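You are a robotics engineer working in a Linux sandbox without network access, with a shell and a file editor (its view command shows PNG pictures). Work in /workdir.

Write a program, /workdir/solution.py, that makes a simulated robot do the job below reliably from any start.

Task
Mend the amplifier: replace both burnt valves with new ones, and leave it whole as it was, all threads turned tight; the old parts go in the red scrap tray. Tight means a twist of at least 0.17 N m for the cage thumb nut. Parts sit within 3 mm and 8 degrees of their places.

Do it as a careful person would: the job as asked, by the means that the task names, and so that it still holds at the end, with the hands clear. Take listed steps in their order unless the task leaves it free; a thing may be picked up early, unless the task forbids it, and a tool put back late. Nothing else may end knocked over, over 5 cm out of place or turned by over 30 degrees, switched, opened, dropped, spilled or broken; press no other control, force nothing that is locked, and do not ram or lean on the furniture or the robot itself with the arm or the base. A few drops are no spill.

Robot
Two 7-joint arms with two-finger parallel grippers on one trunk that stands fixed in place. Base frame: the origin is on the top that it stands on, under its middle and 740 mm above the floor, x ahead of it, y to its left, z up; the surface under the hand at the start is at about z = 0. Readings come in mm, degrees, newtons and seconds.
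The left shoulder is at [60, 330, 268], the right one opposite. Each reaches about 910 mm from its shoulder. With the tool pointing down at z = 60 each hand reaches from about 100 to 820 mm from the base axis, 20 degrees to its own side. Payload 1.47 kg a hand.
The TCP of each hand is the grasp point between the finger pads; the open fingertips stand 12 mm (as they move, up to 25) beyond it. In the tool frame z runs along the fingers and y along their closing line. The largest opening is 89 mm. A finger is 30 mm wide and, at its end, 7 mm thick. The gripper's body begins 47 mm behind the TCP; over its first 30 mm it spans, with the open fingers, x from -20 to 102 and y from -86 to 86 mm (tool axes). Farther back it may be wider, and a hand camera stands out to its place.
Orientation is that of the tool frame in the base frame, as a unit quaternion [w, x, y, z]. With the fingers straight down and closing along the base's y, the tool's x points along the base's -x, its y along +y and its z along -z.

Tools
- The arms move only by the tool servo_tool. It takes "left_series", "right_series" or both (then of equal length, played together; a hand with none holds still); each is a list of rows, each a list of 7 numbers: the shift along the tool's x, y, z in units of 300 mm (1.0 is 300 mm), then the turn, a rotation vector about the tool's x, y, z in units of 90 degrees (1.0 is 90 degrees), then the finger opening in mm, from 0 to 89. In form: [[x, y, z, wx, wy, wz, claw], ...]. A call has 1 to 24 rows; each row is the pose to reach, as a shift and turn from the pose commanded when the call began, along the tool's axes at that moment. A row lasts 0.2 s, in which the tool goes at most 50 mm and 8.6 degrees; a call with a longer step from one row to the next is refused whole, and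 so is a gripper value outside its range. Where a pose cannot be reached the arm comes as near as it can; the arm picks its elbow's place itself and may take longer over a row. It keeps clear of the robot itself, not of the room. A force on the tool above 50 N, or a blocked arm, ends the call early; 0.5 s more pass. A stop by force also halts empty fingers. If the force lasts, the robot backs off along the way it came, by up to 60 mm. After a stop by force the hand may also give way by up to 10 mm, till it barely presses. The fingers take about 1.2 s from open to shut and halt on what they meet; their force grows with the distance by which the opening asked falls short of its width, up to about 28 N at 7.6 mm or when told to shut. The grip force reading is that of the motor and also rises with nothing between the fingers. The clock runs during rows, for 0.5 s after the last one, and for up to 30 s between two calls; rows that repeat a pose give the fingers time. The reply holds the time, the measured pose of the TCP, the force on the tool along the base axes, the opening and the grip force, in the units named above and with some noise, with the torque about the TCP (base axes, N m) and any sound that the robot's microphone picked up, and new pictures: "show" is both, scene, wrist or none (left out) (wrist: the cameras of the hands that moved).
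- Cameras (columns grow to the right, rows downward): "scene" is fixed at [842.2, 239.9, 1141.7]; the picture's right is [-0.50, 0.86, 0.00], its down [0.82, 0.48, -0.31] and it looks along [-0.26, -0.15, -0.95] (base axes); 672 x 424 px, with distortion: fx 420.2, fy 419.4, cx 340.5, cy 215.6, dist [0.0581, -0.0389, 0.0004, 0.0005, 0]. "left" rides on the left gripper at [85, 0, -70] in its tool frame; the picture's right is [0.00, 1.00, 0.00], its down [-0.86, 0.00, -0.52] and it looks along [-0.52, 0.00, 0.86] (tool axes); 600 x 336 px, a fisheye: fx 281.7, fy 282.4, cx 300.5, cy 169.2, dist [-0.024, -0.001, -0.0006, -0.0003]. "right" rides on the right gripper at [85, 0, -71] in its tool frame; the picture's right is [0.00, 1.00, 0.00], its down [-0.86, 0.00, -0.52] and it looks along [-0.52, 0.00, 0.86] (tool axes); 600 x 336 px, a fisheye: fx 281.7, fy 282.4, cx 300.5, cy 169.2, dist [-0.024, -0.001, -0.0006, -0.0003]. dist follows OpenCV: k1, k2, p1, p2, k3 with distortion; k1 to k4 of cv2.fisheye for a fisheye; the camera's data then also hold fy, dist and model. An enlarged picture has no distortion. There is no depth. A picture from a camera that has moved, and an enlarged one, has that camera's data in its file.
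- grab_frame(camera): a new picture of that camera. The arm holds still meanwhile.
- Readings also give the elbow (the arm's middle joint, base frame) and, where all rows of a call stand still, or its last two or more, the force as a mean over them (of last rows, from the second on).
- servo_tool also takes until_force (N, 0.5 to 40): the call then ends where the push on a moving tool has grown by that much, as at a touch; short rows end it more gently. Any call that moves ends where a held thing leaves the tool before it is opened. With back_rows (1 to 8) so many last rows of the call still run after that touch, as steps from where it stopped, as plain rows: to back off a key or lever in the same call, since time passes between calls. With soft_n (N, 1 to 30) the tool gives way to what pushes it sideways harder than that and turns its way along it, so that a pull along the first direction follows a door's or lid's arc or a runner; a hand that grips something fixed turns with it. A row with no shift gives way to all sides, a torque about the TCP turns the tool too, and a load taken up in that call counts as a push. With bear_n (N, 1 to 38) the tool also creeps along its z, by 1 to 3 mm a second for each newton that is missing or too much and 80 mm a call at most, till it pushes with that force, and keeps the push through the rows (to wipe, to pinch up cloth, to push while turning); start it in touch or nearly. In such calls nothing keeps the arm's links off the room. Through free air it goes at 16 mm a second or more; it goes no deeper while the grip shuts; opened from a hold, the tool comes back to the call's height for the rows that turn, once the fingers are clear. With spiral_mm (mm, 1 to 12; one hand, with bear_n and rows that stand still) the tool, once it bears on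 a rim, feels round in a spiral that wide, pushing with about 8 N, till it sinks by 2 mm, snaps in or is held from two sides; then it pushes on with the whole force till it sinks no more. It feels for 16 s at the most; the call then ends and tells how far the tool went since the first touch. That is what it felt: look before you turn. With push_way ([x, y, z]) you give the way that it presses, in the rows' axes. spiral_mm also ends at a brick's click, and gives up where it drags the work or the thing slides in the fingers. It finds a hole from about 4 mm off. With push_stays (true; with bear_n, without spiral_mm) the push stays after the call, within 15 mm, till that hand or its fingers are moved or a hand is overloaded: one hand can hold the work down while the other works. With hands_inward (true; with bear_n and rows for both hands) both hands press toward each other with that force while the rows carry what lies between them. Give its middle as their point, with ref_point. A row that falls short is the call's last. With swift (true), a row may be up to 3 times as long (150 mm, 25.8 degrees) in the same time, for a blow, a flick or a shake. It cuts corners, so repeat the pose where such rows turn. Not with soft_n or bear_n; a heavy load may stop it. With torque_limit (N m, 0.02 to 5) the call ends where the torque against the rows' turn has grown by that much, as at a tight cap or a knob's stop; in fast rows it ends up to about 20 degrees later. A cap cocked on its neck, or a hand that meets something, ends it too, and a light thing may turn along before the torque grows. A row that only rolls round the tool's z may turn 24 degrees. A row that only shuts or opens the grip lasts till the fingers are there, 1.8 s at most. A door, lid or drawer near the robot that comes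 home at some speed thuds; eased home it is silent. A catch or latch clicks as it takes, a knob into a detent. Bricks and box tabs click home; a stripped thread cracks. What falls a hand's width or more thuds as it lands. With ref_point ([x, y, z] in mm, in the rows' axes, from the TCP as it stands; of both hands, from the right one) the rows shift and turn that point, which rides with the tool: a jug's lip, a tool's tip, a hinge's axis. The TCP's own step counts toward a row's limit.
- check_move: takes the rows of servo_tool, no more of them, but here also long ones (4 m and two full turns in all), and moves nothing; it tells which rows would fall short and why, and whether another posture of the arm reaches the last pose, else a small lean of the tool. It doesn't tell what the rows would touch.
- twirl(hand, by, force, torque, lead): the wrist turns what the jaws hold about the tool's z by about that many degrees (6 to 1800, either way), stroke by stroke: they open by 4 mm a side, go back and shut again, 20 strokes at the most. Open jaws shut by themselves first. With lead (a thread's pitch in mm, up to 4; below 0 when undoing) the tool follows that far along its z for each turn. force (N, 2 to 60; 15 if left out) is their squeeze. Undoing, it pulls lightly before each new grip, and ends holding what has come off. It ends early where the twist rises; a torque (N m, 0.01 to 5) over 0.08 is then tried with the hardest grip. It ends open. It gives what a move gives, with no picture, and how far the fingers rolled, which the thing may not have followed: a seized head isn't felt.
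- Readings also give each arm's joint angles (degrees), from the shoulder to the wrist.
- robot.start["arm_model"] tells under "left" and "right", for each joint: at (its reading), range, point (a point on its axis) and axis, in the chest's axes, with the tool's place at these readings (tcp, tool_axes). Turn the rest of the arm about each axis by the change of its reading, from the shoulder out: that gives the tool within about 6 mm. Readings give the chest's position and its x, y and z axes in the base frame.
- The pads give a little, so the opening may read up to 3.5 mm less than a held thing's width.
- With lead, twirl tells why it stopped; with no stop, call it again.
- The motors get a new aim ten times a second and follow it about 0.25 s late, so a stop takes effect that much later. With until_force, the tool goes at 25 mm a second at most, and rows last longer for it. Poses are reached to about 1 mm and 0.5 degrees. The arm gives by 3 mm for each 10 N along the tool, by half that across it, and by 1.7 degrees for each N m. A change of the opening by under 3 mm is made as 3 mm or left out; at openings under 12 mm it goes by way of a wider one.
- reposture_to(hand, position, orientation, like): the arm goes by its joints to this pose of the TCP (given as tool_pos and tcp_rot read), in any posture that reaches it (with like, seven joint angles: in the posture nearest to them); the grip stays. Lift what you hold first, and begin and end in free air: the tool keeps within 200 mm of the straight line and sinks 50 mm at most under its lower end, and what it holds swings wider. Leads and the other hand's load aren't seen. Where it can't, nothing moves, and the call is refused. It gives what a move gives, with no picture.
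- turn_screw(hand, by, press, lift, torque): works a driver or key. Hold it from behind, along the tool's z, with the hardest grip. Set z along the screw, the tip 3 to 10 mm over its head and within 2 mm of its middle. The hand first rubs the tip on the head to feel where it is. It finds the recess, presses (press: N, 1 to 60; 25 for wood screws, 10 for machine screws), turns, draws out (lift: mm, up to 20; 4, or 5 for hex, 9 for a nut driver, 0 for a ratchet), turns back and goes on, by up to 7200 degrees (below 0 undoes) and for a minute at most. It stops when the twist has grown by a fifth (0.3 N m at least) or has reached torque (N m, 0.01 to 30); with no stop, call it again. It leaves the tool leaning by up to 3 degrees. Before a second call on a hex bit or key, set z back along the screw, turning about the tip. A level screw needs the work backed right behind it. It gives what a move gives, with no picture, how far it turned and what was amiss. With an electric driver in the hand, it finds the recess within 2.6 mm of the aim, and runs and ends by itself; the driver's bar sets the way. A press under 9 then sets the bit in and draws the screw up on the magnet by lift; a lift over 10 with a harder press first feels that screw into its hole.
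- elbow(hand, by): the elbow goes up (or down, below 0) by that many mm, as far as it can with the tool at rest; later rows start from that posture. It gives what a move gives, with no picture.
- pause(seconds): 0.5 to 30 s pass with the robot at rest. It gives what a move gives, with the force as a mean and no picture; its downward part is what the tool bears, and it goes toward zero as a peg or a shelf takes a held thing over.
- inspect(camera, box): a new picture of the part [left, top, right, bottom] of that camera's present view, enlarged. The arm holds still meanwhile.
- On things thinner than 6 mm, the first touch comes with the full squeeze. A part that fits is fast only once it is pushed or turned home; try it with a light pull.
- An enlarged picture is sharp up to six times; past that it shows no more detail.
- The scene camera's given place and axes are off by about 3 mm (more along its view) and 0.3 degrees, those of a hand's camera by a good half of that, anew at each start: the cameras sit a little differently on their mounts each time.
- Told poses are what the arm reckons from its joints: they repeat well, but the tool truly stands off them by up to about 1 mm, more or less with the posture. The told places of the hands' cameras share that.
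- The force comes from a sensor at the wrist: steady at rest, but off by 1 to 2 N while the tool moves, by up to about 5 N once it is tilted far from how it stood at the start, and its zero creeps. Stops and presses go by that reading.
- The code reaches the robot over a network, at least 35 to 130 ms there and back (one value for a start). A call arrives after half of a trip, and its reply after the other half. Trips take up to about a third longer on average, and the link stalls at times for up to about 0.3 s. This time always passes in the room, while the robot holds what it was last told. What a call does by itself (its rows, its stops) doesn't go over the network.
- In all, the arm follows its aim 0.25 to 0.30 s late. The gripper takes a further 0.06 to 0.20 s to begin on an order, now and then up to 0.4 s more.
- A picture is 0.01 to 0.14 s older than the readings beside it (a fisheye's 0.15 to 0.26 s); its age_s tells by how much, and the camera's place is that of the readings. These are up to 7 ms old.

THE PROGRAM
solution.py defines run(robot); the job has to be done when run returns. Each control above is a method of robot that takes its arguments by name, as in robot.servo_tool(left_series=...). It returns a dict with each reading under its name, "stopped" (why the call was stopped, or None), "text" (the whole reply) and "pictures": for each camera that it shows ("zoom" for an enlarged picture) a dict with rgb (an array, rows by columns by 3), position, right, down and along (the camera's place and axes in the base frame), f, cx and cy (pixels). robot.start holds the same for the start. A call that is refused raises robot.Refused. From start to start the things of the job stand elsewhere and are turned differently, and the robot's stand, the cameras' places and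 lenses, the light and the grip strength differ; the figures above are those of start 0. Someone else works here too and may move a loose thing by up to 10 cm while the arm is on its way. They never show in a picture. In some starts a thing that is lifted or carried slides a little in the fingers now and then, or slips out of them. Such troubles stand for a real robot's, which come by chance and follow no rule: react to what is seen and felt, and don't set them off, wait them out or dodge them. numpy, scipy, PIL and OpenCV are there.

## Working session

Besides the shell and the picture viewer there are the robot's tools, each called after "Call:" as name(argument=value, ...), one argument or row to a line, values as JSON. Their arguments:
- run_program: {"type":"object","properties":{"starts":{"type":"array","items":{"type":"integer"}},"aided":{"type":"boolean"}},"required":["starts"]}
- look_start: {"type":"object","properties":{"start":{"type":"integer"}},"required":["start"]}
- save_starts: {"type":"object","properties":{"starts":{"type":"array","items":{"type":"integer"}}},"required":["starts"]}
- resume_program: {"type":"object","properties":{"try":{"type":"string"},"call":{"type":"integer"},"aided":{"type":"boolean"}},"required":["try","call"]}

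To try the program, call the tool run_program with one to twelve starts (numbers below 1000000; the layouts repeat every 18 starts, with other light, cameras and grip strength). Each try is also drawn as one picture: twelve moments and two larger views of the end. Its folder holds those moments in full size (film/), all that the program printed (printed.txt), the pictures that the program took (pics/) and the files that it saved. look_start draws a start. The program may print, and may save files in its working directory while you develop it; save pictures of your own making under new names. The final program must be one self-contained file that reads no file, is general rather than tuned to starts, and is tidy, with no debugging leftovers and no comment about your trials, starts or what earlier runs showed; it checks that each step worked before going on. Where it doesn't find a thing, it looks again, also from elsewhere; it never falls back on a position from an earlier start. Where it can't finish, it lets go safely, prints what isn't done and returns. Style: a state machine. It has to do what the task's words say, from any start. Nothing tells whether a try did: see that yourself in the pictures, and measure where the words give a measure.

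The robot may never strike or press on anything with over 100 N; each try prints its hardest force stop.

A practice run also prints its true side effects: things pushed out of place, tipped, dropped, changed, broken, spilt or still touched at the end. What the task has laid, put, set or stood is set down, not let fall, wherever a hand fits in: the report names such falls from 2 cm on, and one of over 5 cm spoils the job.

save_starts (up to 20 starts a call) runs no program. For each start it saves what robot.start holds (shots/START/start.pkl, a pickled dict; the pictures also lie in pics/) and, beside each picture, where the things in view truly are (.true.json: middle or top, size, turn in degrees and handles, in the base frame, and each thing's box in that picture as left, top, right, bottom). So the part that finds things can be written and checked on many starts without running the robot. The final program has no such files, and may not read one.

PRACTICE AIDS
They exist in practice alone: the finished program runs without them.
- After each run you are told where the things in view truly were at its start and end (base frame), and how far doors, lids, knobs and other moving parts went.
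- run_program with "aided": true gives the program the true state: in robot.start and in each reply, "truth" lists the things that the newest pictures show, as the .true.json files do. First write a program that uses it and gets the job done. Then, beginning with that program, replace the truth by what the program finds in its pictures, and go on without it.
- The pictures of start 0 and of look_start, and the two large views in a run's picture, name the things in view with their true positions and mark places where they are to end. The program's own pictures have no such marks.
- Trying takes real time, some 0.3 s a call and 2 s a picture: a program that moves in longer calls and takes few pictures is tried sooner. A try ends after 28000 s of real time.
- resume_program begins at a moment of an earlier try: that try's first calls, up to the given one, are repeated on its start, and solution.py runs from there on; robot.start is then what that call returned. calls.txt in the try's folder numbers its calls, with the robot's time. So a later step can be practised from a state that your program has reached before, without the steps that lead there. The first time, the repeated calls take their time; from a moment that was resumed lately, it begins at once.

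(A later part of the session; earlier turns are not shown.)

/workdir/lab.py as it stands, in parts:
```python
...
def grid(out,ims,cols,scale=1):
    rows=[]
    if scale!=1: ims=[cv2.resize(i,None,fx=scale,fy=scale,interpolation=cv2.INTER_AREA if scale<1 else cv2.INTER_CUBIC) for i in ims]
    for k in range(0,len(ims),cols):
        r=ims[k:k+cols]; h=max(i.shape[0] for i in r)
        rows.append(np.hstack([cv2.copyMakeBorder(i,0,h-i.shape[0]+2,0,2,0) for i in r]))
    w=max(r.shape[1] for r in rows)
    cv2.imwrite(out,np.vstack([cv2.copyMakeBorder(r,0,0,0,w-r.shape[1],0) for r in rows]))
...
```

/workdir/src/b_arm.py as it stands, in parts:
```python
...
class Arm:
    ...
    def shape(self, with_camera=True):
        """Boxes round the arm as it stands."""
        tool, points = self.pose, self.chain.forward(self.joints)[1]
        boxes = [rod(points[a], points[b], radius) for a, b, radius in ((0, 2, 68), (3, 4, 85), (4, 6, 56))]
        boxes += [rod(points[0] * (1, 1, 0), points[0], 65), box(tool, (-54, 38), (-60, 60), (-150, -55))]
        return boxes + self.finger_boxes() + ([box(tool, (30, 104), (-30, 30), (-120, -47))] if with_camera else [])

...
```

```bash
cd /workdir && cat runs/037_start182/printed.txt; grep -n "" runs/037_start182/calls.txt | sed -n '1,3p'; cat t54.py | head -40; python3 -m pyflakes solution.py 2>&1 | head
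```

```text
park: the thumb nut has slipped out of the left hand
measure: a post of the amplifier is not where it was
search_table: the thumb nut is not found
search_table: the thumb nut is not found
search_table: the thumb nut is not found
search_table: the thumb nut is not found
search_table: the thumb nut is not found
search_table: the thumb nut is not found
Not done: thumb nut (loose), thumb nut (missing), cage (fitted), burnt valve (fitted), burnt valve (fitted), new valve (missing), new valve (missing)
1:1 3.1 s servo_tool
2:2 6.1 s servo_tool
3:3 8.1 s servo_tool
# all close looks for loose nuts in dev runs: measures for true and false finds
from t51 import *
import re
cases=[]
for d in sorted(glob.glob('runs/0[23]*/trace.txt')):
    run=d.split('/')[1]; L=open(d).read().split('\n'); seen=[]; last=None
    for l in L:
        m=re.match(r'#(\d+) .* inspe',l)
        if m: seen.append(int(m[1]))
        if re.search(r'fit (see_loose|fit_loose_nut) nut_outline',l) and last!=seen[-1]:
            last=seen[-1]; cases.append((run,seen[-2:]))
def measures(V,p,near):
    out=[]
    for grain,pts in ((0.8,ring(8,12,6)),(0.15,ring(5,12,6)+ring(8.5,18,6)+ring(7,12,9)+ring(7,12,3))):
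        out.append([round(float(tint_of(sample(v.colours(grain,near.p),v.project(p(pts))),'yellow').mean()),2) for v in V])
    out.append([round(float(tint_of(sample(v.colours(0.15,near.p),v.project(p(pts))),'black').mean()),2) for v in V])
    return out
for run,ns in cases:
    V=[view2(run,n) for n in ns]; c=meet(V); floor=min((0,3,23,50,110,142.5),key=lambda f:abs(c[2]-18-f)); near=flat_pose(c[0],c[1],0,floor)
    p=fit_loose_nut(V,near,[])
    tr=[t['centre'] for t in truth(run,ns[-1]) if t['name']=='cage thumb nut' and norm((np.array(t['centre'])-c)[:2])<25]
    if p or tr: print(run,ns,'true' if tr else '-',p and (bool(on_edge(p)),round(fit_outline(V,nut_outline,p,[.5,.5,0,0,0,0]).support,2),measures(V,p,near)))
run='037_start182'; G=greys(run)
V=[cv(run,n) for n in (108,110)]
for v in V: v.grey=G['left']
for near in (flat_pose(613,100,0,50),flat_pose(613,97,0,50)):
    p=fit_loose_nut(V,near,[]); print('FALSE',p and measures(V,p,near))
python3.13: No module named pyflakes
```

Call:
run_program(
  starts=[184,185,186,187,188,189,190,191,192,193],
)

```text
start 184: the program ran to its end; ended at 932 s after 536 calls; force stops 0; side effects: none; picture: runs/038_start184/film.png
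truly, at the start (base frame, mm): amplifier chassis middle [502.0, 38.0, 77.0], turned 85.0 degrees; valve cage middle [495.0, 39.0, 96.0], turned 85.0 degrees; new valve middle [685.0, -267.0, 15.0], turned 175.0 degrees; new valve middle [624.0, -250.0, 54.0], turned 87.0 degrees; cage thumb nut middle [489.0, -29.0, 149.0], turned 85.0 degrees; cage thumb nut middle [502.0, 107.0, 149.0], turned 85.0 degrees; burnt valve middle [493.0, 13.0, 84.0], turned 85.0 degrees; burnt valve middle [498.0, 65.0, 84.0], turned 85.0 degrees; red scrap tray top [609.0, 380.0, 3.0], turned 96.0 degrees; amplifier leaflet middle [281.0, -77.0, 133.0], turned 92.0 degrees; blue jack plug middle [324.0, 396.0, 16.0], turned 178.0 degrees; orange jack plug middle [364.0, 396.0, 16.0], turned 0.0 degrees; blue jack plug middle [290.0, 396.0, 16.0], turned 1.0 degrees; orange jack plug middle [398.0, 396.0, 16.0], turned 1.0 degrees; pink jack plug middle [250.0, 396.0, 16.0], turned 178.0 degrees; pink jack plug middle [216.0, 396.0, 16.0], turned 1.0 degrees
truly, at the end (base frame, mm): amplifier chassis middle [502.0, 38.0, 77.0], turned 85.0 degrees; valve cage middle [237.0, 191.0, 46.0], turned 168.0 degrees; new valve middle [493.0, 13.0, 84.0], turned 85.0 degrees; new valve middle [498.0, 65.0, 84.0], turned 85.0 degrees; cage thumb nut middle [459.0, 296.0, 6.0], turned 158.0 degrees; cage thumb nut middle [651.0, 224.0, 6.0], turned 143.0 degrees; burnt valve middle [665.0, 381.0, 19.0], turned 150.0 degrees; burnt valve middle [585.0, 376.0, 19.0], turned 122.0 degrees; red scrap tray top [609.0, 380.0, 3.0], turned 96.0 degrees; orange jack plug middle [398.0, 396.0, 16.0], turned 1.0 degrees; orange jack plug middle [364.0, 396.0, 16.0], turned 0.0 degrees; blue jack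 plug middle [324.0, 396.0, 16.0], turned 178.0 degrees; blue jack plug middle [290.0, 396.0, 16.0], turned 1.0 degrees; orange patch cord middle [381.0, 514.0, 12.0]; green band t-shirt middle [462.0, -594.0, 46.0], its own corners (two of the hem, then the upper outer ends) [[363.0, -551.0, 2.0], [395.0, -569.0, 1.0], [365.0, -633.0, 30.0], [365.0, -619.0, 4.0]], the middle of its top edge [520.0, -615.0, 79.0], 13% lying open; pink jack plug middle [250.0, 396.0, 16.0], turned 178.0 degrees
hand_over: the valve's stripe is not seen
hand_over: the valve's stripe is not seen
hand_over: the valve's stripe is not seen
set_aside: the new valve does not come to rest where it should
fetch_part: the cage lies where no hand can take it
fetch_part: the cage lies where no hand can take it
fetch_part: the cage lies where no hand can take it
fetch_part: the cage lies where no hand can take it
fetch_part: the cage lies where no hand can take it
fetch_part: the cage lies where no hand can take it
Not done: thumb nut (loose), thumb nut (loose), cage (loose)

start 185: the program ran to its end; ended at 635 s after 322 calls; force stops 0; side effects: none; picture: runs/038_start185/film.png
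truly, at the start (base frame, mm): amplifier chassis middle [569.0, 65.0, 77.0], turned 65.0 degrees; valve cage middle [564.0, 68.0, 96.0], turned 65.0 degrees; new valve middle [580.0, -267.0, 54.0], turned 90.0 degrees; new valve middle [634.0, -249.0, 16.0], turned 161.0 degrees; cage thumb nut middle [535.0, 6.0, 149.0], turned 65.0 degrees; cage thumb nut middle [592.0, 130.0, 149.0], turned 65.0 degrees; burnt valve middle [553.0, 44.0, 84.0], turned 65.0 degrees; burnt valve middle [574.0, 91.0, 84.0], turned 65.0 degrees; red scrap tray top [590.0, 374.0, 3.0], turned 79.0 degrees; amplifier leaflet middle [236.0, 110.0, 133.0], turned 92.0 degrees; valve block middle [580.0, -230.0, 12.0], turned 90.0 degrees
truly, at the end (base frame, mm): amplifier chassis middle [569.0, 65.0, 77.0], turned 66.0 degrees; valve cage middle [563.0, 67.0, 96.0], turned 65.0 degrees; new valve middle [574.0, 91.0, 84.0], turned 65.0 degrees; new valve middle [553.0, 44.0, 84.0], turned 66.0 degrees; cage thumb nut middle [535.0, 6.0, 149.0], turned -99.0 degrees; cage thumb nut middle [592.0, 130.0, 149.0], turned -98.0 degrees; burnt valve middle [529.0, 386.0, 19.0], turned -38.0 degrees; burnt valve middle [592.0, 368.0, 18.0], turned 123.0 degrees; red scrap tray top [590.0, 374.0, 3.0], turned 79.0 degrees; green band t-shirt middle [411.0, -544.0, 46.0], its own corners (two of the hem, then the upper outer ends) [[313.0, -501.0, 2.0], [345.0, -520.0, 1.0], [315.0, -584.0, 30.0], [315.0, -569.0, 4.0]], the middle of its top edge [470.0, -565.0, 79.0], 13% lying open; orange jack plug middle [348.0, 446.0, 16.0], turned 1.0 degrees; orange jack plug middle [314.0, 446.0, 16.0], turned 0.0 degrees; blue jack plug middle [274.0, 446.0, 16.0], turned 178.0 degrees; red scrap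 tray middle [590.0, 374.0, 15.0], turned 79.0 degrees; blue jack plug middle [240.0, 446.0, 16.0], turned 1.0 degrees; orange patch cord middle [331.0, 564.0, 12.0]
A thumb nut is turned tight with 0.23 N m.
A thumb nut is turned tight with 0.24 N m.
The amplifier is mended.

start 186: the program ran to its end; ended at 624 s after 317 calls; force stops 0; side effects: none; picture: runs/038_start186/film.png
truly, at the start (base frame, mm): amplifier chassis middle [585.0, 65.0, 77.0], turned 98.0 degrees; valve cage middle [579.0, 64.0, 96.0], turned 98.0 degrees; new valve middle [596.0, -294.0, 54.0], turned 87.0 degrees; new valve middle [601.0, -220.0, 54.0], turned 87.0 degrees; cage thumb nut middle [588.0, -3.0, 149.0], turned 98.0 degrees; cage thumb nut middle [569.0, 131.0, 149.0], turned 98.0 degrees; burnt valve middle [582.0, 38.0, 84.0], turned 98.0 degrees; burnt valve middle [575.0, 90.0, 84.0], turned 98.0 degrees; red scrap tray top [612.0, 372.0, 3.0], turned 96.0 degrees; amplifier leaflet middle [221.0, 31.0, 133.0], turned 105.0 degrees; valve block middle [599.0, -257.0, 12.0], turned 87.0 degrees
truly, at the end (base frame, mm): amplifier chassis middle [585.0, 65.0, 77.0], turned 98.0 degrees; valve cage middle [578.0, 65.0, 96.0], turned 98.0 degrees; new valve middle [582.0, 38.0, 85.0], turned 98.0 degrees; new valve middle [575.0, 90.0, 84.0], turned 98.0 degrees; cage thumb nut middle [588.0, -3.0, 149.0], turned -76.0 degrees; cage thumb nut middle [569.0, 131.0, 149.0], turned -61.0 degrees; burnt valve middle [639.0, 361.0, 19.0], turned 12.0 degrees; burnt valve middle [584.0, 378.0, 19.0], turned -48.0 degrees; red scrap tray top [612.0, 372.0, 3.0], turned 96.0 degrees; green band t-shirt middle [412.0, -544.0, 46.0],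 its own corners (two of the hem, then the upper outer ends) [[313.0, -501.0, 2.0], [345.0, -519.0, 1.0], [315.0, -583.0, 30.0], [315.0, -569.0, 4.0]], the middle of its top edge [470.0, -565.0, 79.0], 13% lying open; orange jack plug middle [348.0, 446.0, 16.0], turned 1.0 degrees; orange jack plug middle [314.0, 446.0, 16.0], turned 0.0 degrees; blue jack plug middle [274.0, 446.0, 16.0], turned 178.0 degrees; blue jack plug middle [240.0, 446.0, 16.0], turned 1.0 degrees; red scrap tray middle [612.0, 372.0, 15.0], turned 96.0 degrees; orange patch cord middle [331.0, 564.0, 12.0]
A thumb nut is turned tight with 0.22 N m.
A thumb nut is turned tight with 0.24 N m.
The amplifier is mended.

start 187: the program ran to its end; ended at 864 s after 492 calls; force stops 0; side effects: none; picture: runs/038_start187/film.png
truly, at the start (base frame, mm): amplifier chassis middle [541.0, 87.0, 77.0], turned 135.0 degrees; valve cage middle [537.0, 83.0, 96.0], turned 135.0 degrees; new valve middle [654.0, -310.0, 15.0], turned -76.0 degrees; new valve middle [458.0, -209.0, 16.0], turned -50.0 degrees; cage thumb nut middle [585.0, 35.0, 149.0], turned 135.0 degrees; cage thumb nut middle [488.0, 130.0, 149.0], turned 135.0 degrees; burnt valve middle [555.0, 64.0, 84.0], turned 135.0 degrees; burnt valve middle [518.0, 101.0, 84.0], turned 135.0 degrees; red scrap tray top [552.0, 415.0, 3.0], turned 92.0 degrees; amplifier leaflet middle [226.0, 91.0, 133.0], turned 92.0 degrees; valve block middle [619.0, -215.0, 12.0], turned 125.0 degrees
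truly, at the end (base frame, mm): amplifier chassis middle [541.0, 87.0, 77.0], turned 135.0 degrees; valve cage middle [537.0, 83.0, 96.0], turned 135.0 degrees; new valve middle [519.0, 101.0, 84.0], turned 135.0 degrees; new valve middle [555.0, 65.0, 84.0], turned 135.0 degrees; cage thumb nut middle [585.0, 35.0, 149.0], turned -29.0 degrees; cage thumb nut middle [488.0, 130.0, 149.0], turned -26.0 degrees; burnt valve middle [505.0, 413.0, 19.0], turned -22.0 degrees; burnt valve middle [585.0, 411.0, 18.0], turned 149.0 degrees; red scrap tray top [552.0, 415.0, 3.0], turned 92.0 degrees; green band t-shirt middle [411.0, -544.0, 46.0], its own corners (two of the hem, then the upper outer ends) [[313.0, -501.0, 2.0], [345.0, -520.0, 1.0], [315.0, -584.0, 30.0], [315.0, -569.0, 4.0]], the middle of its top edge [470.0, -565.0, 79.0], 13% lying open; orange jack plug middle [348.0, 446.0, 16.0], turned 1.0 degrees; orange jack plug middle [314.0, 446.0, 16.0], turned 0.0 degrees; red scrap tray middle [552.0, 415.0, 15.0], turned 92.0 degrees; blue jack plug middle [274.0, 446.0, 16.0], turned 178.0 degrees; blue jack plug middle [240.0, 446.0, 16.0], turned 1.0 degrees; orange patch cord middle [331.0, 564.0, 12.0]
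pick_up: the right fingers met something 16 mm short of the new valve
pick_up: the right fingers met something 16 mm short of the new valve
pick_up: the right fingers met something 15 mm short of the new valve
A thumb nut is turned tight with -0.06 N m.
A thumb nut is turned tight with 0.25 N m.
The amplifier is mended.

start 188: the program ran to its end; ended at 642 s after 313 calls; force stops 0; side effects: none; picture: runs/038_start188/film.png
truly, at the start (base frame, mm): amplifier chassis middle [463.0, 96.0, 77.0], turned 89.0 degrees; valve cage middle [456.0, 96.0, 96.0], turned 89.0 degrees; new valve middle [545.0, -296.0, 54.0], turned 95.0 degrees; new valve middle [659.0, -199.0, 15.0], turned -90.0 degrees; cage thumb nut middle [455.0, 28.0, 149.0], turned 89.0 degrees; cage thumb nut middle [457.0, 164.0, 149.0], turned 89.0 degrees; burnt valve middle [456.0, 70.0, 84.0], turned 89.0 degrees; burnt valve middle [456.0, 122.0, 84.0], turned 89.0 degrees; red scrap tray top [559.0, 403.0, 3.0], turned 90.0 degrees; amplifier leaflet middle [167.0, 6.0, 133.0], turned 91.0 degrees
truly, at the end (base frame, mm): amplifier chassis middle [463.0, 96.0, 77.0], turned 89.0 degrees; valve cage middle [456.0, 96.0, 96.0], turned 90.0 degrees; new valve middle [456.0, 122.0, 84.0], turned 89.0 degrees; new valve middle [456.0, 70.0, 84.0], turned 89.0 degrees; cage thumb nut middle [455.0, 28.0, 148.0], turned -89.0 degrees; cage thumb nut middle [457.0, 164.0, 149.0], turned -83.0 degrees; burnt valve middle [608.0, 398.0, 18.0], turned 178.0 degrees; burnt valve middle [517.0, 388.0, 19.0], turned 117.0 degrees; red scrap tray top [559.0, 403.0, 3.0], turned 90.0 degrees; green band t-shirt middle [361.0, -544.0, 46.0], its own corners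 (two of the hem, then the upper outer ends) [[263.0, -501.0, 2.0], [295.0, -520.0, 1.0], [265.0, -584.0, 30.0], [265.0, -569.0, 4.0]], the middle of its top edge [420.0, -565.0, 79.0], 13% lying open; orange jack plug middle [298.0, 446.0, 16.0], turned 1.0 degrees; red scrap tray middle [559.0, 403.0, 15.0], turned 90.0 degrees; orange jack plug middle [264.0, 446.0, 16.0], turned 0.0 degrees; valve block middle [542.0, -260.0, 12.0], turned 95.0 degrees; blue jack plug middle [224.0, 446.0, 16.0], turned 178.0 degrees; orange patch cord middle [281.0, 564.0, 12.0]
A thumb nut is turned tight with 0.26 N m.
A thumb nut is turned tight with 0.36 N m.
The amplifier is mended.

start 189: the program ran to its end; ended at 640 s after 308 calls; force stops 0; side effects: none; picture: runs/038_start189/film.png
truly, at the start (base frame, mm): amplifier chassis middle [522.0, 124.0, 77.0], turned 74.0 degrees; valve cage middle [515.0, 125.0, 96.0], turned 74.0 degrees; new valve middle [650.0, -261.0, 54.0], turned 98.0 degrees; new valve middle [713.0, -220.0, 16.0], turned -9.0 degrees; cage thumb nut middle [497.0, 60.0, 149.0], turned 74.0 degrees; cage thumb nut middle [534.0, 191.0, 149.0], turned 74.0 degrees; burnt valve middle [508.0, 100.0, 84.0], turned 74.0 degrees; burnt valve middle [522.0, 151.0, 84.0], turned 74.0 degrees; red scrap tray top [680.0, 431.0, 3.0], turned 87.0 degrees; amplifier leaflet middle [269.0, 163.0, 133.0], turned 87.0 degrees; green band t-shirt middle [461.0, -494.0, 46.0], its own corners (two of the hem, then the upper outer ends) [[363.0, -451.0, 2.0], [395.0, -470.0, 1.0], [365.0, -534.0, 30.0], [365.0, -519.0, 4.0]], the middle of its top edge [520.0, -515.0, 79.0], 13% lying open; orange jack plug middle [398.0, 496.0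, 16.0], turned 1.0 degrees; orange jack plug middle [364.0, 496.0, 16.0], turned 0.0 degrees; blue jack plug middle [324.0, 496.0, 16.0], turned 178.0 degrees; blue jack plug middle [290.0, 496.0, 16.0], turned 1.0 degrees; pink jack plug middle [250.0, 496.0, 16.0], turned 178.0 degrees
truly, at the end (base frame, mm): amplifier chassis middle [522.0, 124.0, 77.0], turned 74.0 degrees; valve cage middle [515.0, 126.0, 96.0], turned 74.0 degrees; new valve middle [523.0, 150.0, 85.0], turned 74.0 degrees; new valve middle [509.0, 100.0, 84.0], turned 74.0 degrees; cage thumb nut middle [497.0, 60.0, 149.0], turned -93.0 degrees; cage thumb nut middle [534.0, 191.0, 149.0], turned -111.0 degrees; burnt valve middle [629.0, 427.0, 18.0], turned 137.0 degrees; burnt valve middle [698.0, 440.0, 19.0], turned -44.0 degrees; red scrap tray top [680.0, 431.0, 3.0], turned 87.0 degrees; green band t-shirt middle [461.0, -494.0, 46.0], its own corners (two of the hem, then the upper outer ends) [[363.0, -451.0, 2.0], [395.0, -470.0, 1.0], [365.0, -534.0, 30.0], [365.0, -519.0, 4.0]], the middle of its top edge [520.0, -515.0, 79.0], 13% lying open; orange jack plug middle [398.0, 496.0, 16.0], turned 1.0 degrees; orange jack plug middle [364.0, 496.0, 16.0], turned 0.0 degrees; blue jack plug middle [324.0, 496.0, 16.0], turned 178.0 degrees; amplifier leaflet middle [269.0, 163.0, 133.0], turned 87.0 degrees; blue jack plug middle [290.0, 496.0, 16.0], turned 1.0 degrees; pink jack plug middle [250.0, 496.0, 16.0], turned 178.0 degrees
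A thumb nut is turned tight with 0.02 N m.
A thumb nut is turned tight with 0.23 N m.
The amplifier is mended.

start 190: the program ran to its end; ended at 733 s after 425 calls; force stops 0; side effects: none; picture: runs/038_start190/film.png
truly, at the start (base frame, mm): amplifier chassis middle [503.0, 77.0, 77.0], turned 68.0 degrees; valve cage middle [497.0, 79.0, 96.0], turned 68.0 degrees; new valve middle [643.0, -322.0, 15.0], turned -29.0 degrees; new valve middle [492.0, -335.0, 15.0], turned -72.0 degrees; cage thumb nut middle [472.0, 16.0, 149.0], turned 68.0 degrees; cage thumb nut middle [522.0, 142.0, 149.0], turned 68.0 degrees; burnt valve middle [487.0, 55.0, 84.0], turned 68.0 degrees; burnt valve middle [506.0, 103.0, 84.0], turned 68.0 degrees; red scrap tray top [518.0, 426.0, 3.0], turned 82.0 degrees; amplifier leaflet middle [231.0, 126.0, 133.0], turned 93.0 degrees; valve block middle [599.0, -241.0, 12.0], turned 83.0 degrees
truly, at the end (base frame, mm): amplifier chassis middle [502.0, 77.0, 77.0], turned 68.0 degrees; valve cage middle [331.0, -220.0, 26.0], turned 155.0 degrees; new valve middle [507.0, 103.0, 84.0], turned 69.0 degrees; new valve middle [488.0, 55.0, 84.0], turned 69.0 degrees; cage thumb nut middle [421.0, 281.0, 6.0], turned 152.0 degrees; cage thumb nut middle [386.0, 199.0, 6.0], turned 54.0 degrees; burnt valve middle [459.0, 425.0, 19.0], turned 150.0 degrees; burnt valve middle [518.0, 422.0, 18.0], turned -30.0 degrees; red scrap tray top [518.0, 426.0, 3.0], turned 82.0 degrees; valve block middle [599.0, -241.0, 12.0], turned 83.0 degrees; green band t-shirt middle [412.0, -544.0, 46.0], its own corners (two of the hem, then the upper outer ends) [[313.0, -501.0, 2.0], [345.0, -519.0,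 1.0], [315.0, -583.0, 30.0], [315.0, -569.0, 4.0]], the middle of its top edge [470.0, -565.0, 79.0], 13% lying open
fit_cage: the cage has slipped out of the left hand
search_table: the left hand finds no way to [420. 380. 360.]
survey: the left hand finds no way to [420. 380. 360.]
survey: the left hand finds no way to [420. 380. 360.]
survey: the left hand finds no way to [420. 380. 360.]
survey: the left hand finds no way to [420. 380. 360.]
survey: the left hand finds no way to [420. 380. 360.]
survey: the left hand finds no way to [420. 380. 360.]
Not done: thumb nut (loose), thumb nut (loose), cage (missing)

start 191: the program ran to its end; ended at 586 s after 287 calls; force stops 0; side effects: none; picture: runs/038_start191/film.png
truly, at the start (base frame, mm): amplifier chassis middle [476.0, 80.0, 77.0], turned 92.0 degrees; valve cage middle [469.0, 79.0, 96.0], turned 92.0 degrees; new valve middle [544.0, -262.0, 54.0], turned 79.0 degrees; new valve middle [558.0, -189.0, 54.0], turned 79.0 degrees; cage thumb nut middle [471.0, 12.0, 149.0], turned 92.0 degrees; cage thumb nut middle [467.0, 147.0, 149.0], turned 92.0 degrees; burnt valve middle [470.0, 54.0, 84.0], turned 92.0 degrees; burnt valve middle [468.0, 105.0, 84.0], turned 92.0 degrees; red scrap tray top [581.0, 387.0, 3.0], turned 104.0 degrees; amplifier leaflet middle [222.0, 22.0, 133.0], turned 75.0 degrees; orange jack plug middle [348.0, 446.0, 16.0], turned 1.0 degrees; orange jack plug middle [314.0, 446.0, 16.0], turned 0.0 degrees; blue jack plug middle [274.0, 446.0, 16.0], turned 178.0 degrees; valve block middle [551.0, -226.0, 12.0], turned 79.0 degrees; blue jack plug middle [240.0, 446.0, 16.0], turned 1.0 degrees
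truly, at the end (base frame, mm): amplifier chassis middle [475.0, 80.0, 77.0], turned 92.0 degrees; valve cage middle [468.0, 79.0, 96.0], turned 92.0 degrees; new valve middle [470.0, 54.0, 84.0], turned 92.0 degrees; new valve middle [469.0, 105.0, 84.0], turned 92.0 degrees; cage thumb nut middle [471.0, 11.0, 149.0], turned -85.0 degrees; cage thumb nut middle [467.0, 147.0, 149.0], turned -66.0 degrees; burnt valve middle [545.0, 366.0, 19.0], turned -18.0 degrees; burnt valve middle [633.0, 392.0, 19.0], turned 176.0 degrees; red scrap tray top [581.0, 387.0, 3.0], turned 104.0 degrees; green band t-shirt middle [411.0, -544.0, 46.0], its own corners (two of the hem, then the upper outer ends) [[313.0, -501.0, 2.0], [345.0, -520.0, 1.0], [315.0, -584.0, 30.0], [315.0, -569.0, 4.0]], the middle of its top edge [470.0, -565.0, 79.0], 13% lying open; orange jack plug middle [348.0, 446.0, 16.0], turned 1.0 degrees; orange jack plug middle [314.0, 446.0, 16.0], turned 0.0 degrees; blue jack plug middle [274.0, 446.0, 16.0], turned 178.0 degrees; red scrap tray middle [581.0, 387.0, 15.0], turned 104.0 degrees; blue jack plug middle [240.0, 446.0, 16.0], turned 1.0 degrees; valve block middle [551.0, -226.0, 12.0], turned 79.0 degrees
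A thumb nut is turned tight with 0.30 N m.
A thumb nut is turned tight with 0.29 N m.
The amplifier is mended.

start 192: the program ran to its end; ended at 760 s after 389 calls; force stops 0; side effects: none; picture: runs/038_start192/film.png
truly, at the start (base frame, mm): amplifier chassis middle [536.0, 140.0, 77.0], turned 82.0 degrees; valve cage middle [529.0, 140.0, 96.0], turned 82.0 degrees; new valve middle [590.0, -282.0, 15.0], turned -99.0 degrees; new valve middle [591.0, -75.0, 15.0], turned 91.0 degrees; cage thumb nut middle [520.0, 73.0, 149.0], turned 82.0 degrees; cage thumb nut middle [539.0, 208.0, 149.0], turned 82.0 degrees; burnt valve middle [526.0, 115.0, 84.0], turned 82.0 degrees; burnt valve middle [533.0, 166.0, 84.0], turned 82.0 degrees; red scrap tray top [565.0, 472.0, 3.0], turned 55.0 degrees; amplifier leaflet middle [274.0, 146.0, 133.0], turned 84.0 degrees; green band t-shirt middle [461.0, -494.0, 46.0], its own corners (two of the hem, then the upper outer ends) [[363.0, -451.0, 2.0], [395.0, -470.0, 1.0], [365.0, -534.0, 30.0], [365.0, -519.0, 4.0]], the middle of its top edge [520.0, -515.0, 79.0], 13% lying open; valve block middle [622.0, -183.0, 12.0], turned 88.0 degrees
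truly, at the end (base frame, mm): amplifier chassis middle [535.0, 139.0, 77.0], turned 82.0 degrees; valve cage middle [529.0, 140.0, 96.0], turned 82.0 degrees; new valve middle [526.0, 115.0, 84.0], turned 82.0 degrees; new valve middle [533.0, 166.0, 84.0], turned 82.0 degrees; cage thumb nut middle [520.0, 73.0, 149.0], turned -102.0 degrees; cage thumb nut middle [538.0, 208.0, 149.0], turned 158.0 degrees; burnt valve middle [542.0, 474.0, 19.0], turned 129.0 degrees; burnt valve middle [583.0, 441.0, 19.0], turned 123.0 degrees; red scrap tray top [565.0, 472.0, 3.0], turned 55.0 degrees; green band t-shirt middle [461.0, -494.0, 46.0], its own corners (two of the hem, then the upper outer ends) [[363.0, -451.0, 2.0], [395.0, -470.0, 1.0], [365.0, -534.0, 30.0], [365.0, -519.0, 4.0]], the middle of its top edge [520.0, -515.0, 79.0], 13% lying open; orange jack plug middle [398.0, 496.0, 16.0], turned 1.0 degrees; orange jack plug middle [364.0, 496.0, 16.0], turned 0.0 degrees; blue jack plug middle [324.0, 496.0, 16.0], turned 178.0 degrees; blue jack plug middle [290.0, 496.0, 16.0], turned 1.0 degrees; amplifier leaflet middle [274.0, 146.0, 133.0], turned 84.0 degrees; red scrap tray middle [565.0, 472.0, 15.0], turned 55.0 degrees
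lift_part: the left fingers shut to 12 mm on the thumb nut
A thumb nut is turned tight with 0.23 N m.
A thumb nut is turned tight with 0.26 N m.
The amplifier is mended.

start 193: the program ran to its end; ended at 758 s after 395 calls; force stops 0; side effects: none; picture: runs/038_start193/film.png
truly, at the start (base frame, mm): amplifier chassis middle [568.0, 68.0, 77.0], turned 88.0 degrees; valve cage middle [561.0, 69.0, 96.0], turned 88.0 degrees; new valve middle [665.0, -236.0, 15.0], turned -3.0 degrees; new valve middle [604.0, -138.0, 40.0], turned -40.0 degrees; cage thumb nut middle [559.0, 1.0, 149.0], turned 88.0 degrees; cage thumb nut middle [563.0, 137.0, 149.0], turned 88.0 degrees; burnt valve middle [560.0, 43.0, 84.0], turned 88.0 degrees; burnt valve middle [562.0, 95.0, 84.0], turned 88.0 degrees; red scrap tray top [563.0, 417.0, 3.0], turned 55.0 degrees; amplifier leaflet middle [220.0, 0.0, 133.0], turned 83.0 degrees; valve block middle [602.0, -242.0, 12.0], turned 85.0 degrees; orange jack plug middle [348.0, 446.0, 16.0], turned 1.0 degrees; orange jack plug middle [314.0, 446.0, 16.0], turned 0.0 degrees; blue jack plug middle [274.0, 446.0, 16.0], turned 178.0 degrees; blue jack plug middle [240.0, 446.0, 16.0], turned 1.0 degrees; pink jack plug middle [200.0, 446.0, 16.0], turned 178.0 degrees
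truly, at the end (base frame, mm): amplifier chassis middle [568.0, 69.0, 77.0], turned 88.0 degrees; valve cage middle [561.0, 68.0, 96.0], turned 88.0 degrees; new valve middle [562.0, 95.0, 84.0], turned 88.0 degrees; new valve middle [561.0, 43.0, 84.0], turned 88.0 degrees; cage thumb nut middle [559.0, 1.0, 149.0], turned -77.0 degrees; cage thumb nut middle [563.0, 137.0, 149.0], turned 162.0 degrees; burnt valve middle [518.0, 444.0, 19.0], turned 115.0 degrees; burnt valve middle [582.0, 391.0, 19.0], turned -46.0 degrees; red scrap tray top [563.0, 417.0, 3.0], turned 55.0 degrees; green band t-shirt middle [412.0, -544.0, 46.0], its own corners (two of the hem, then the upper outer ends) [[313.0, -501.0, 2.0], [345.0, -519.0, 1.0], [315.0, -583.0, 30.0], [315.0, -569.0, 4.0]], the middle of its top edge [470.0, -565.0, 79.0], 13% lying open; orange jack plug middle [348.0, 446.0, 16.0], turned 1.0 degrees; orange jack plug middle [314.0, 446.0, 16.0], turned 0.0 degrees; blue jack plug middle [274.0, 446.0, 16.0], turned 178.0 degrees; red scrap tray middle [563.0, 417.0, 15.0], turned 55.0 degrees; blue jack plug middle [240.0, 446.0, 16.0], turned 1.0 degrees; orange patch cord middle [331.0, 564.0, 12.0]
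lift_part: the cage has slipped out of the left hand
A thumb nut is turned tight with 0.26 N m.
A thumb nut is turned tight with 0.24 N m.
The amplifier is mended.
```

```bash
cd /workdir; cp solution.py old/solution_clean_c.py
ls runs/038_start184 runs/038_start184/film; cat cpk.py; tail -32 runs/038_start187/calls.txt | head -5
```

```text
runs/038_start184:
calls.txt
film
film.png
pics
printed.txt
solution.py

runs/038_start184/film:
00_0s.png
01_36s.png
02_88s.png
03_152s.png
04_211s.png
05_296s.png
06_410s.png
07_512s.png
08_665s.png
09_766s.png
10_835s.png
11_932s.png
# cpk.py out cols size run:call ... : montage of a clean run's pictures
import sys; from t51 import *
out,cols,size=sys.argv[1],int(sys.argv[2]),int(sys.argv[3]); ims=[]
for a in sys.argv[4:]:
    run,ns=a.split(':')
    for n in ns.split(','):
        im=cv(run,int(n)).rgb[:,:,::-1]; im=cv2.resize(im,(size,int(size*im.shape[0]/im.shape[1])),interpolation=cv2.INTER_AREA)
        cv2.putText(im,f'{run[-3:]}:{n}',(3,14),0,.45,(0,255,0),1); ims.append(im)
grid(out,ims,cols)
461 791.9 s servo_tool
462 793.5 s servo_tool
463 795.6 s servo_tool
464 796.6 s servo_tool
465 796.7 s inspect
```

View /workdir/runs/038_start184/film.png

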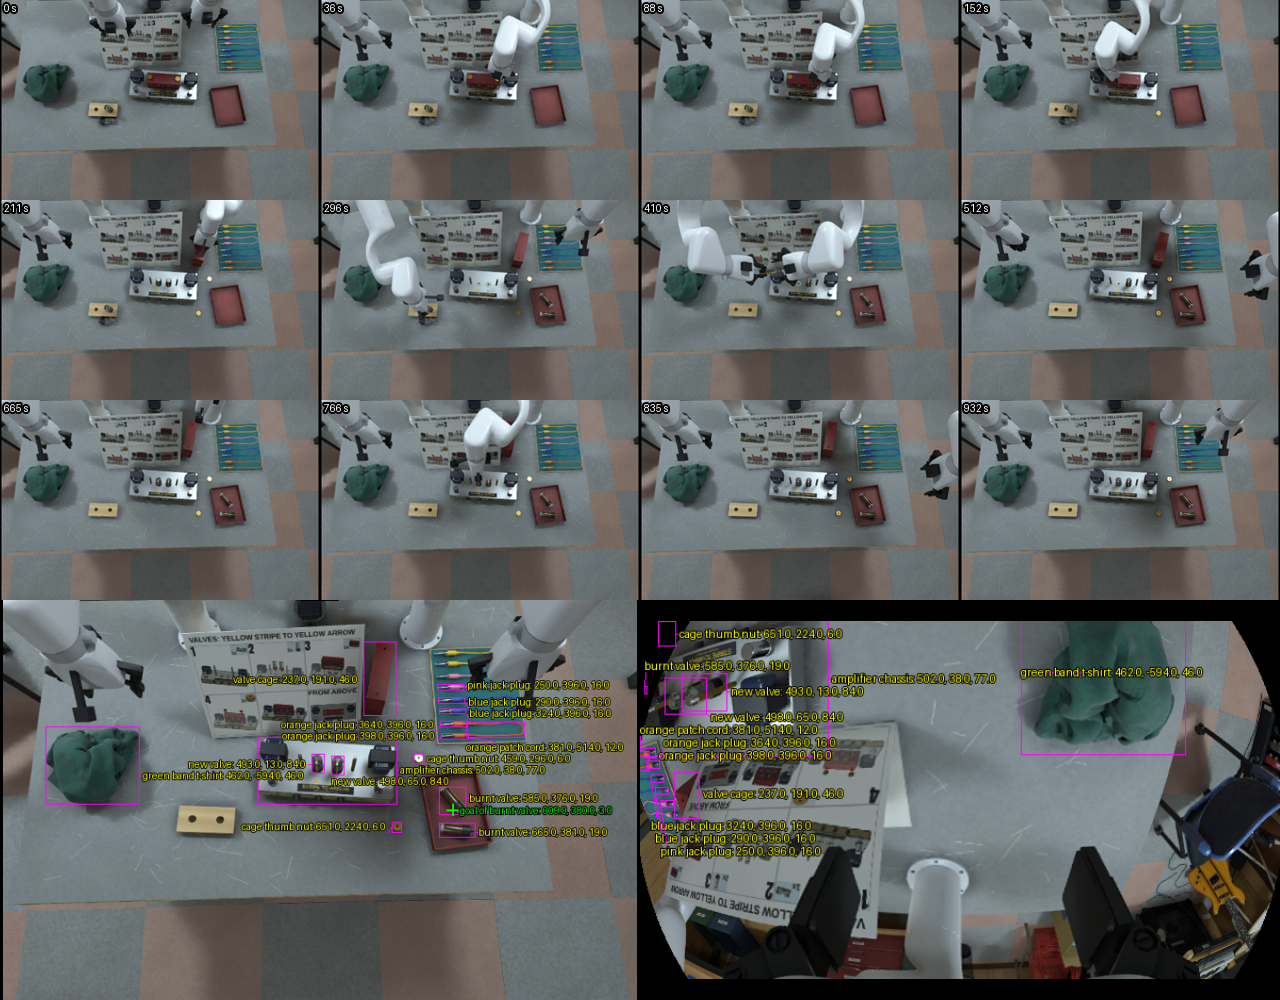

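View /workdir/runs/038_start190/film.png

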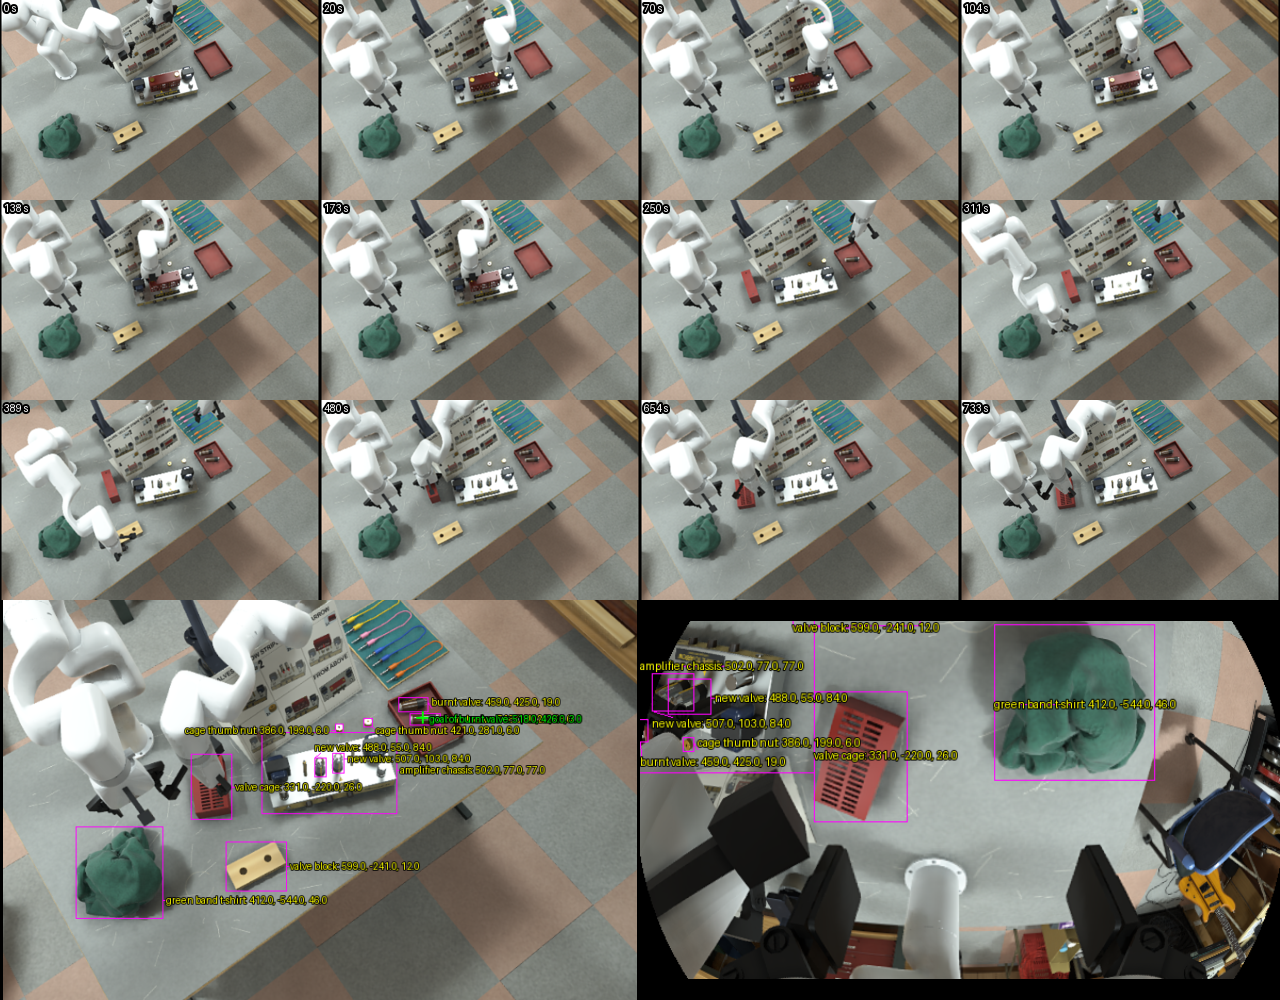

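```bash
cd /workdir && python3 - <<'E'
from lab import *
ims=[]
for f in ('04_211s','05_296s','07_512s','08_665s','09_766s','11_932s'):
    im=cv2.imread(f'runs/038_start184/film/{f}.png'); print(im.shape); h,w=im.shape[:2]
    ims.append(cv2.resize(im[:int(h*.6),int(w*.35):int(w*.9)],(520,360)))
grid('v/c1.png',ims,3)
E
grep -n "inspect\|grab" runs/038_start184/calls.txt | awk -F'[: ]' '{printf "%s@%d ",$2,$3}'; echo; sed -n 84,200p src/g_room.py
```

```text
(400, 640, 3)
(400, 640, 3)
(400, 640, 3)
(400, 640, 3)
(400, 640, 3)
(400, 640, 3)
4@8 7@12 9@15 10@15 12@21 14@24 16@25 18@29 20@31 22@34 41@99 49@116 68@180 75@195 81@204 88@219 94@229 96@233 103@248 105@251 111@261 113@266 120@280 124@287 127@292 129@295 131@297 134@300 137@304 140@310 142@313 144@315 153@330 156@332 168@349 172@356 174@358 176@360 178@362 181@369 189@383 191@385 193@389 200@400 203@405 205@407 207@409 215@426 218@431 220@434 221@434 223@439 226@444 228@446 230@449 238@466 241@470 243@473 244@473 246@478 249@484 251@486 253@488 261@505 264@509 266@512 267@512 278@531 281@536 283@538 284@538 292@554 294@556 297@563 299@565 302@569 304@572 307@578 314@590 317@595 319@597 321@599 330@616 333@619 345@635 348@640 351@644 354@648 357@654 360@661 366@670 369@675 371@678 372@678 375@684 378@689 381@695 384@701 386@705 388@707 390@710 392@712 397@720 400@724 402@727 403@727 405@732 407@735 410@739 413@744 416@747 419@752 421@756 423@758 425@761 427@763 432@771 435@775 438@779 439@779 441@785 443@787 446@792 449@796 452@802 455@809 457@813 459@815 461@818 463@820 468@827 471@832 473@834 474@835 476@840 479@845 482@849 485@853 487@858 489@862 491@866 493@868 495@871 497@873 502@881 505@885 507@888 508@888 510@894 513@898 516@902 519@907 522@910 525@915 527@919 529@921 531@924 533@926 
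        self.leaflet = Plan(views, (300, 0), (220, 450), 6.0).locate(LEAFLET_PATTERN, np.arange(40, 140, 3))[0][1]
        cage = cage_pattern(DECK) if caged else []
        things = (("amplifier", AMPLIFIER_PATTERN + cage, 360, amplifier_outline(caged)),
                  ("tray", TRAY_PATTERN, 180, tray_outline), ("block", BLOCK_PATTERN, 180, block_outline))
        for name, pattern, yaws, outline in things:
            found, known = [], getattr(self, name)
            for merit, guess in plan.locate(pattern, np.arange(0, yaws, 4), 2, 100) + [(0.6, known)] * bool(known):
                near = seek_outline(views[-4:], outline, guess, 42, 6, 3.0)
                fits = [fit_outline([view], outline, near, [5, 5, 0, 0, 0, 2], fine=1.0) for view in views[-4:]]
                shares = [fit.support * fit.seen for fit in fits]
                if merit > 0.2 and max(shares) > 0.4:
                    middle = np.median([fit.pose.p for fit, share in zip(fits, shares) if share > 0.4], 0)
                    found.append((merit + sum(shares) / 2, Pose(middle, fits[np.argmax(shares)].pose.R)))
            if not found:
                return False
            setattr(self, name, max(found, key=lambda place: place[0])[1])
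        return True

    def map_floor(self, views):
        """Notes where bare table shows between the things that stand on it."""
        plan = Plan(views, (500, 0), (400, 650), FLOOR_STEP, self.boxes())
        match, seen = plan.tints(0.0, "table")
        bare = ndimage.binary_closing((match * seen).sum(0) > 0.4 * seen.sum(0), iterations=1)
        cells = plan.cells(0.0)
        corners = [pose(low + (high - low) * BOX_LATTICE) for pose, low, high in self.boxes()]
        corners = np.vstack(corners + [[(60, 330, 0), (60, -330, 0)]])[:, :2]
        between = spatial.Delaunay(corners).find_simplex(cells[..., :2]) >= 0
        self.floor, self.floor_cells = bare & ndimage.binary_dilation(between, iterations=5), cells

    def vacate(self, part, pose):
        """Notes that a part has left that place."""
        self.floor |= distance_to([part.box(pose)], self.floor_cells + EZ * 10) < 25

    def floor_room(self, reserved=()):
        """A function that tells how far bare table reaches round each of some points."""
        bare, corner = self.floor.copy(), self.floor_cells[0, 0]
        for lift in (3, 25):
            bare &= distance_to(self.boxes() + list(reserved), self.floor_cells + EZ * lift) > FLOOR_STEP / 2
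        room = ndimage.distance_transform_edt(np.pad(bare, 1))[1:-1, 1:-1] * FLOOR_STEP
        return lambda at: ndimage.map_coordinates(room, np.moveaxis(at - corner, -1, 0)[:2] / FLOOR_STEP, order=1)

    def floor_under(self, point):
        """The height of the level surface on which a thing with its middle there rests."""
        floors = [floor for floor in (TRAY_FLOOR, BLOCK_HEIGHT, DECK, TRANSFORMER_TOP, CAGE_TOP)
                  if floor < point[2] - 5 and self.bears(vec(point[0], point[1], floor))]
        return max(floors, default=0.0)

    def bears(self, point):
        """Whether that point lies on an open, level surface."""
        things = self.boxes(self.cage) if self.cage.state not in ON_SEAT else self.boxes()
        below, above = distance_to(things, np.array([point - EZ, point + 1.2 * EZ]))
        return above > 0 and (point[2] == 0 or below < 0)

    def likely_places(self, kind, views, centre, half):
        """Where the views may show a loose part of that kind, the likeliest first: poses on the floors under them."""
        pattern, yaws = PATTERNS[kind]
        places = []
        for floor in (0.0,) if kind == "cage" else (0.0, TRAY_FLOOR, BLOCK_HEIGHT, DECK, TRANSFORMER_TOP, CAGE_TOP):
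            plan = Plan(views, centre, half, 3.0 if kind == "nut" else 4.0, self.boxes_above(max(floor + 5, 35)))
            for merit, pose in plan.locate(pattern(floor), yaws, 20, 30):
                place = pose.moved(EZ * floor)
                if merit > 0.1 and self.bears(place.p) and distance_to(self.boxes(), place(EZ * 16)[None])[0] > 7:
                    far, high = max(0, norm(pose.p - plan.centre) - 120), floor > BLOCK_HEIGHT
                    places.append((merit - far / 600 - 0.25 * high, place))
        return [pose for _, pose in sorted(places, key=lambda place: -place[0])]


def valve_grips(valve):
    """Ways to take a valve that lies or leans: (cost, use, tool pose, the valve's width there).

    The use is passing for a firm grip that leaves the top free for the other hand, else firm or pinch."""
    upright = Pose(valve.p, axes_from(valve.R[:, 2], EZ))
    slope = 90 - angle_between(valve.R[:, 2], EZ)
    pitches = (0,) if slope < 10 else (slope, slope - 15, slope + 15, slope - 30)
    grips = []
    for along, tilt, depth, pitch, side in itertools.product((-22, -18, -14, -6, 4, 12, 20), range(-32, 33, 8),
                                                             (12, 9, 6, 3, 0), pitches, (1, -1)):
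        width = 32 if along < 0 else 29
        axes = turn(EZ, tilt) @ turn(EY, -pitch) @ axes_from(-EX, -side * EZ)
        tool = upright * Pose(EZ * along, axes).advanced(depth - fingertip(width))
        use = "pinch" if depth < 6 else "passing" if side > 0 and pitch == 0 and along <= -14 else "firm"
        cost = abs(tilt) / 12 + (12 - depth) / 3 + abs(along + 18) / 8 + abs(pitch - slope) / 15
        grips.append((cost, use, tool, width))
    return grips
```

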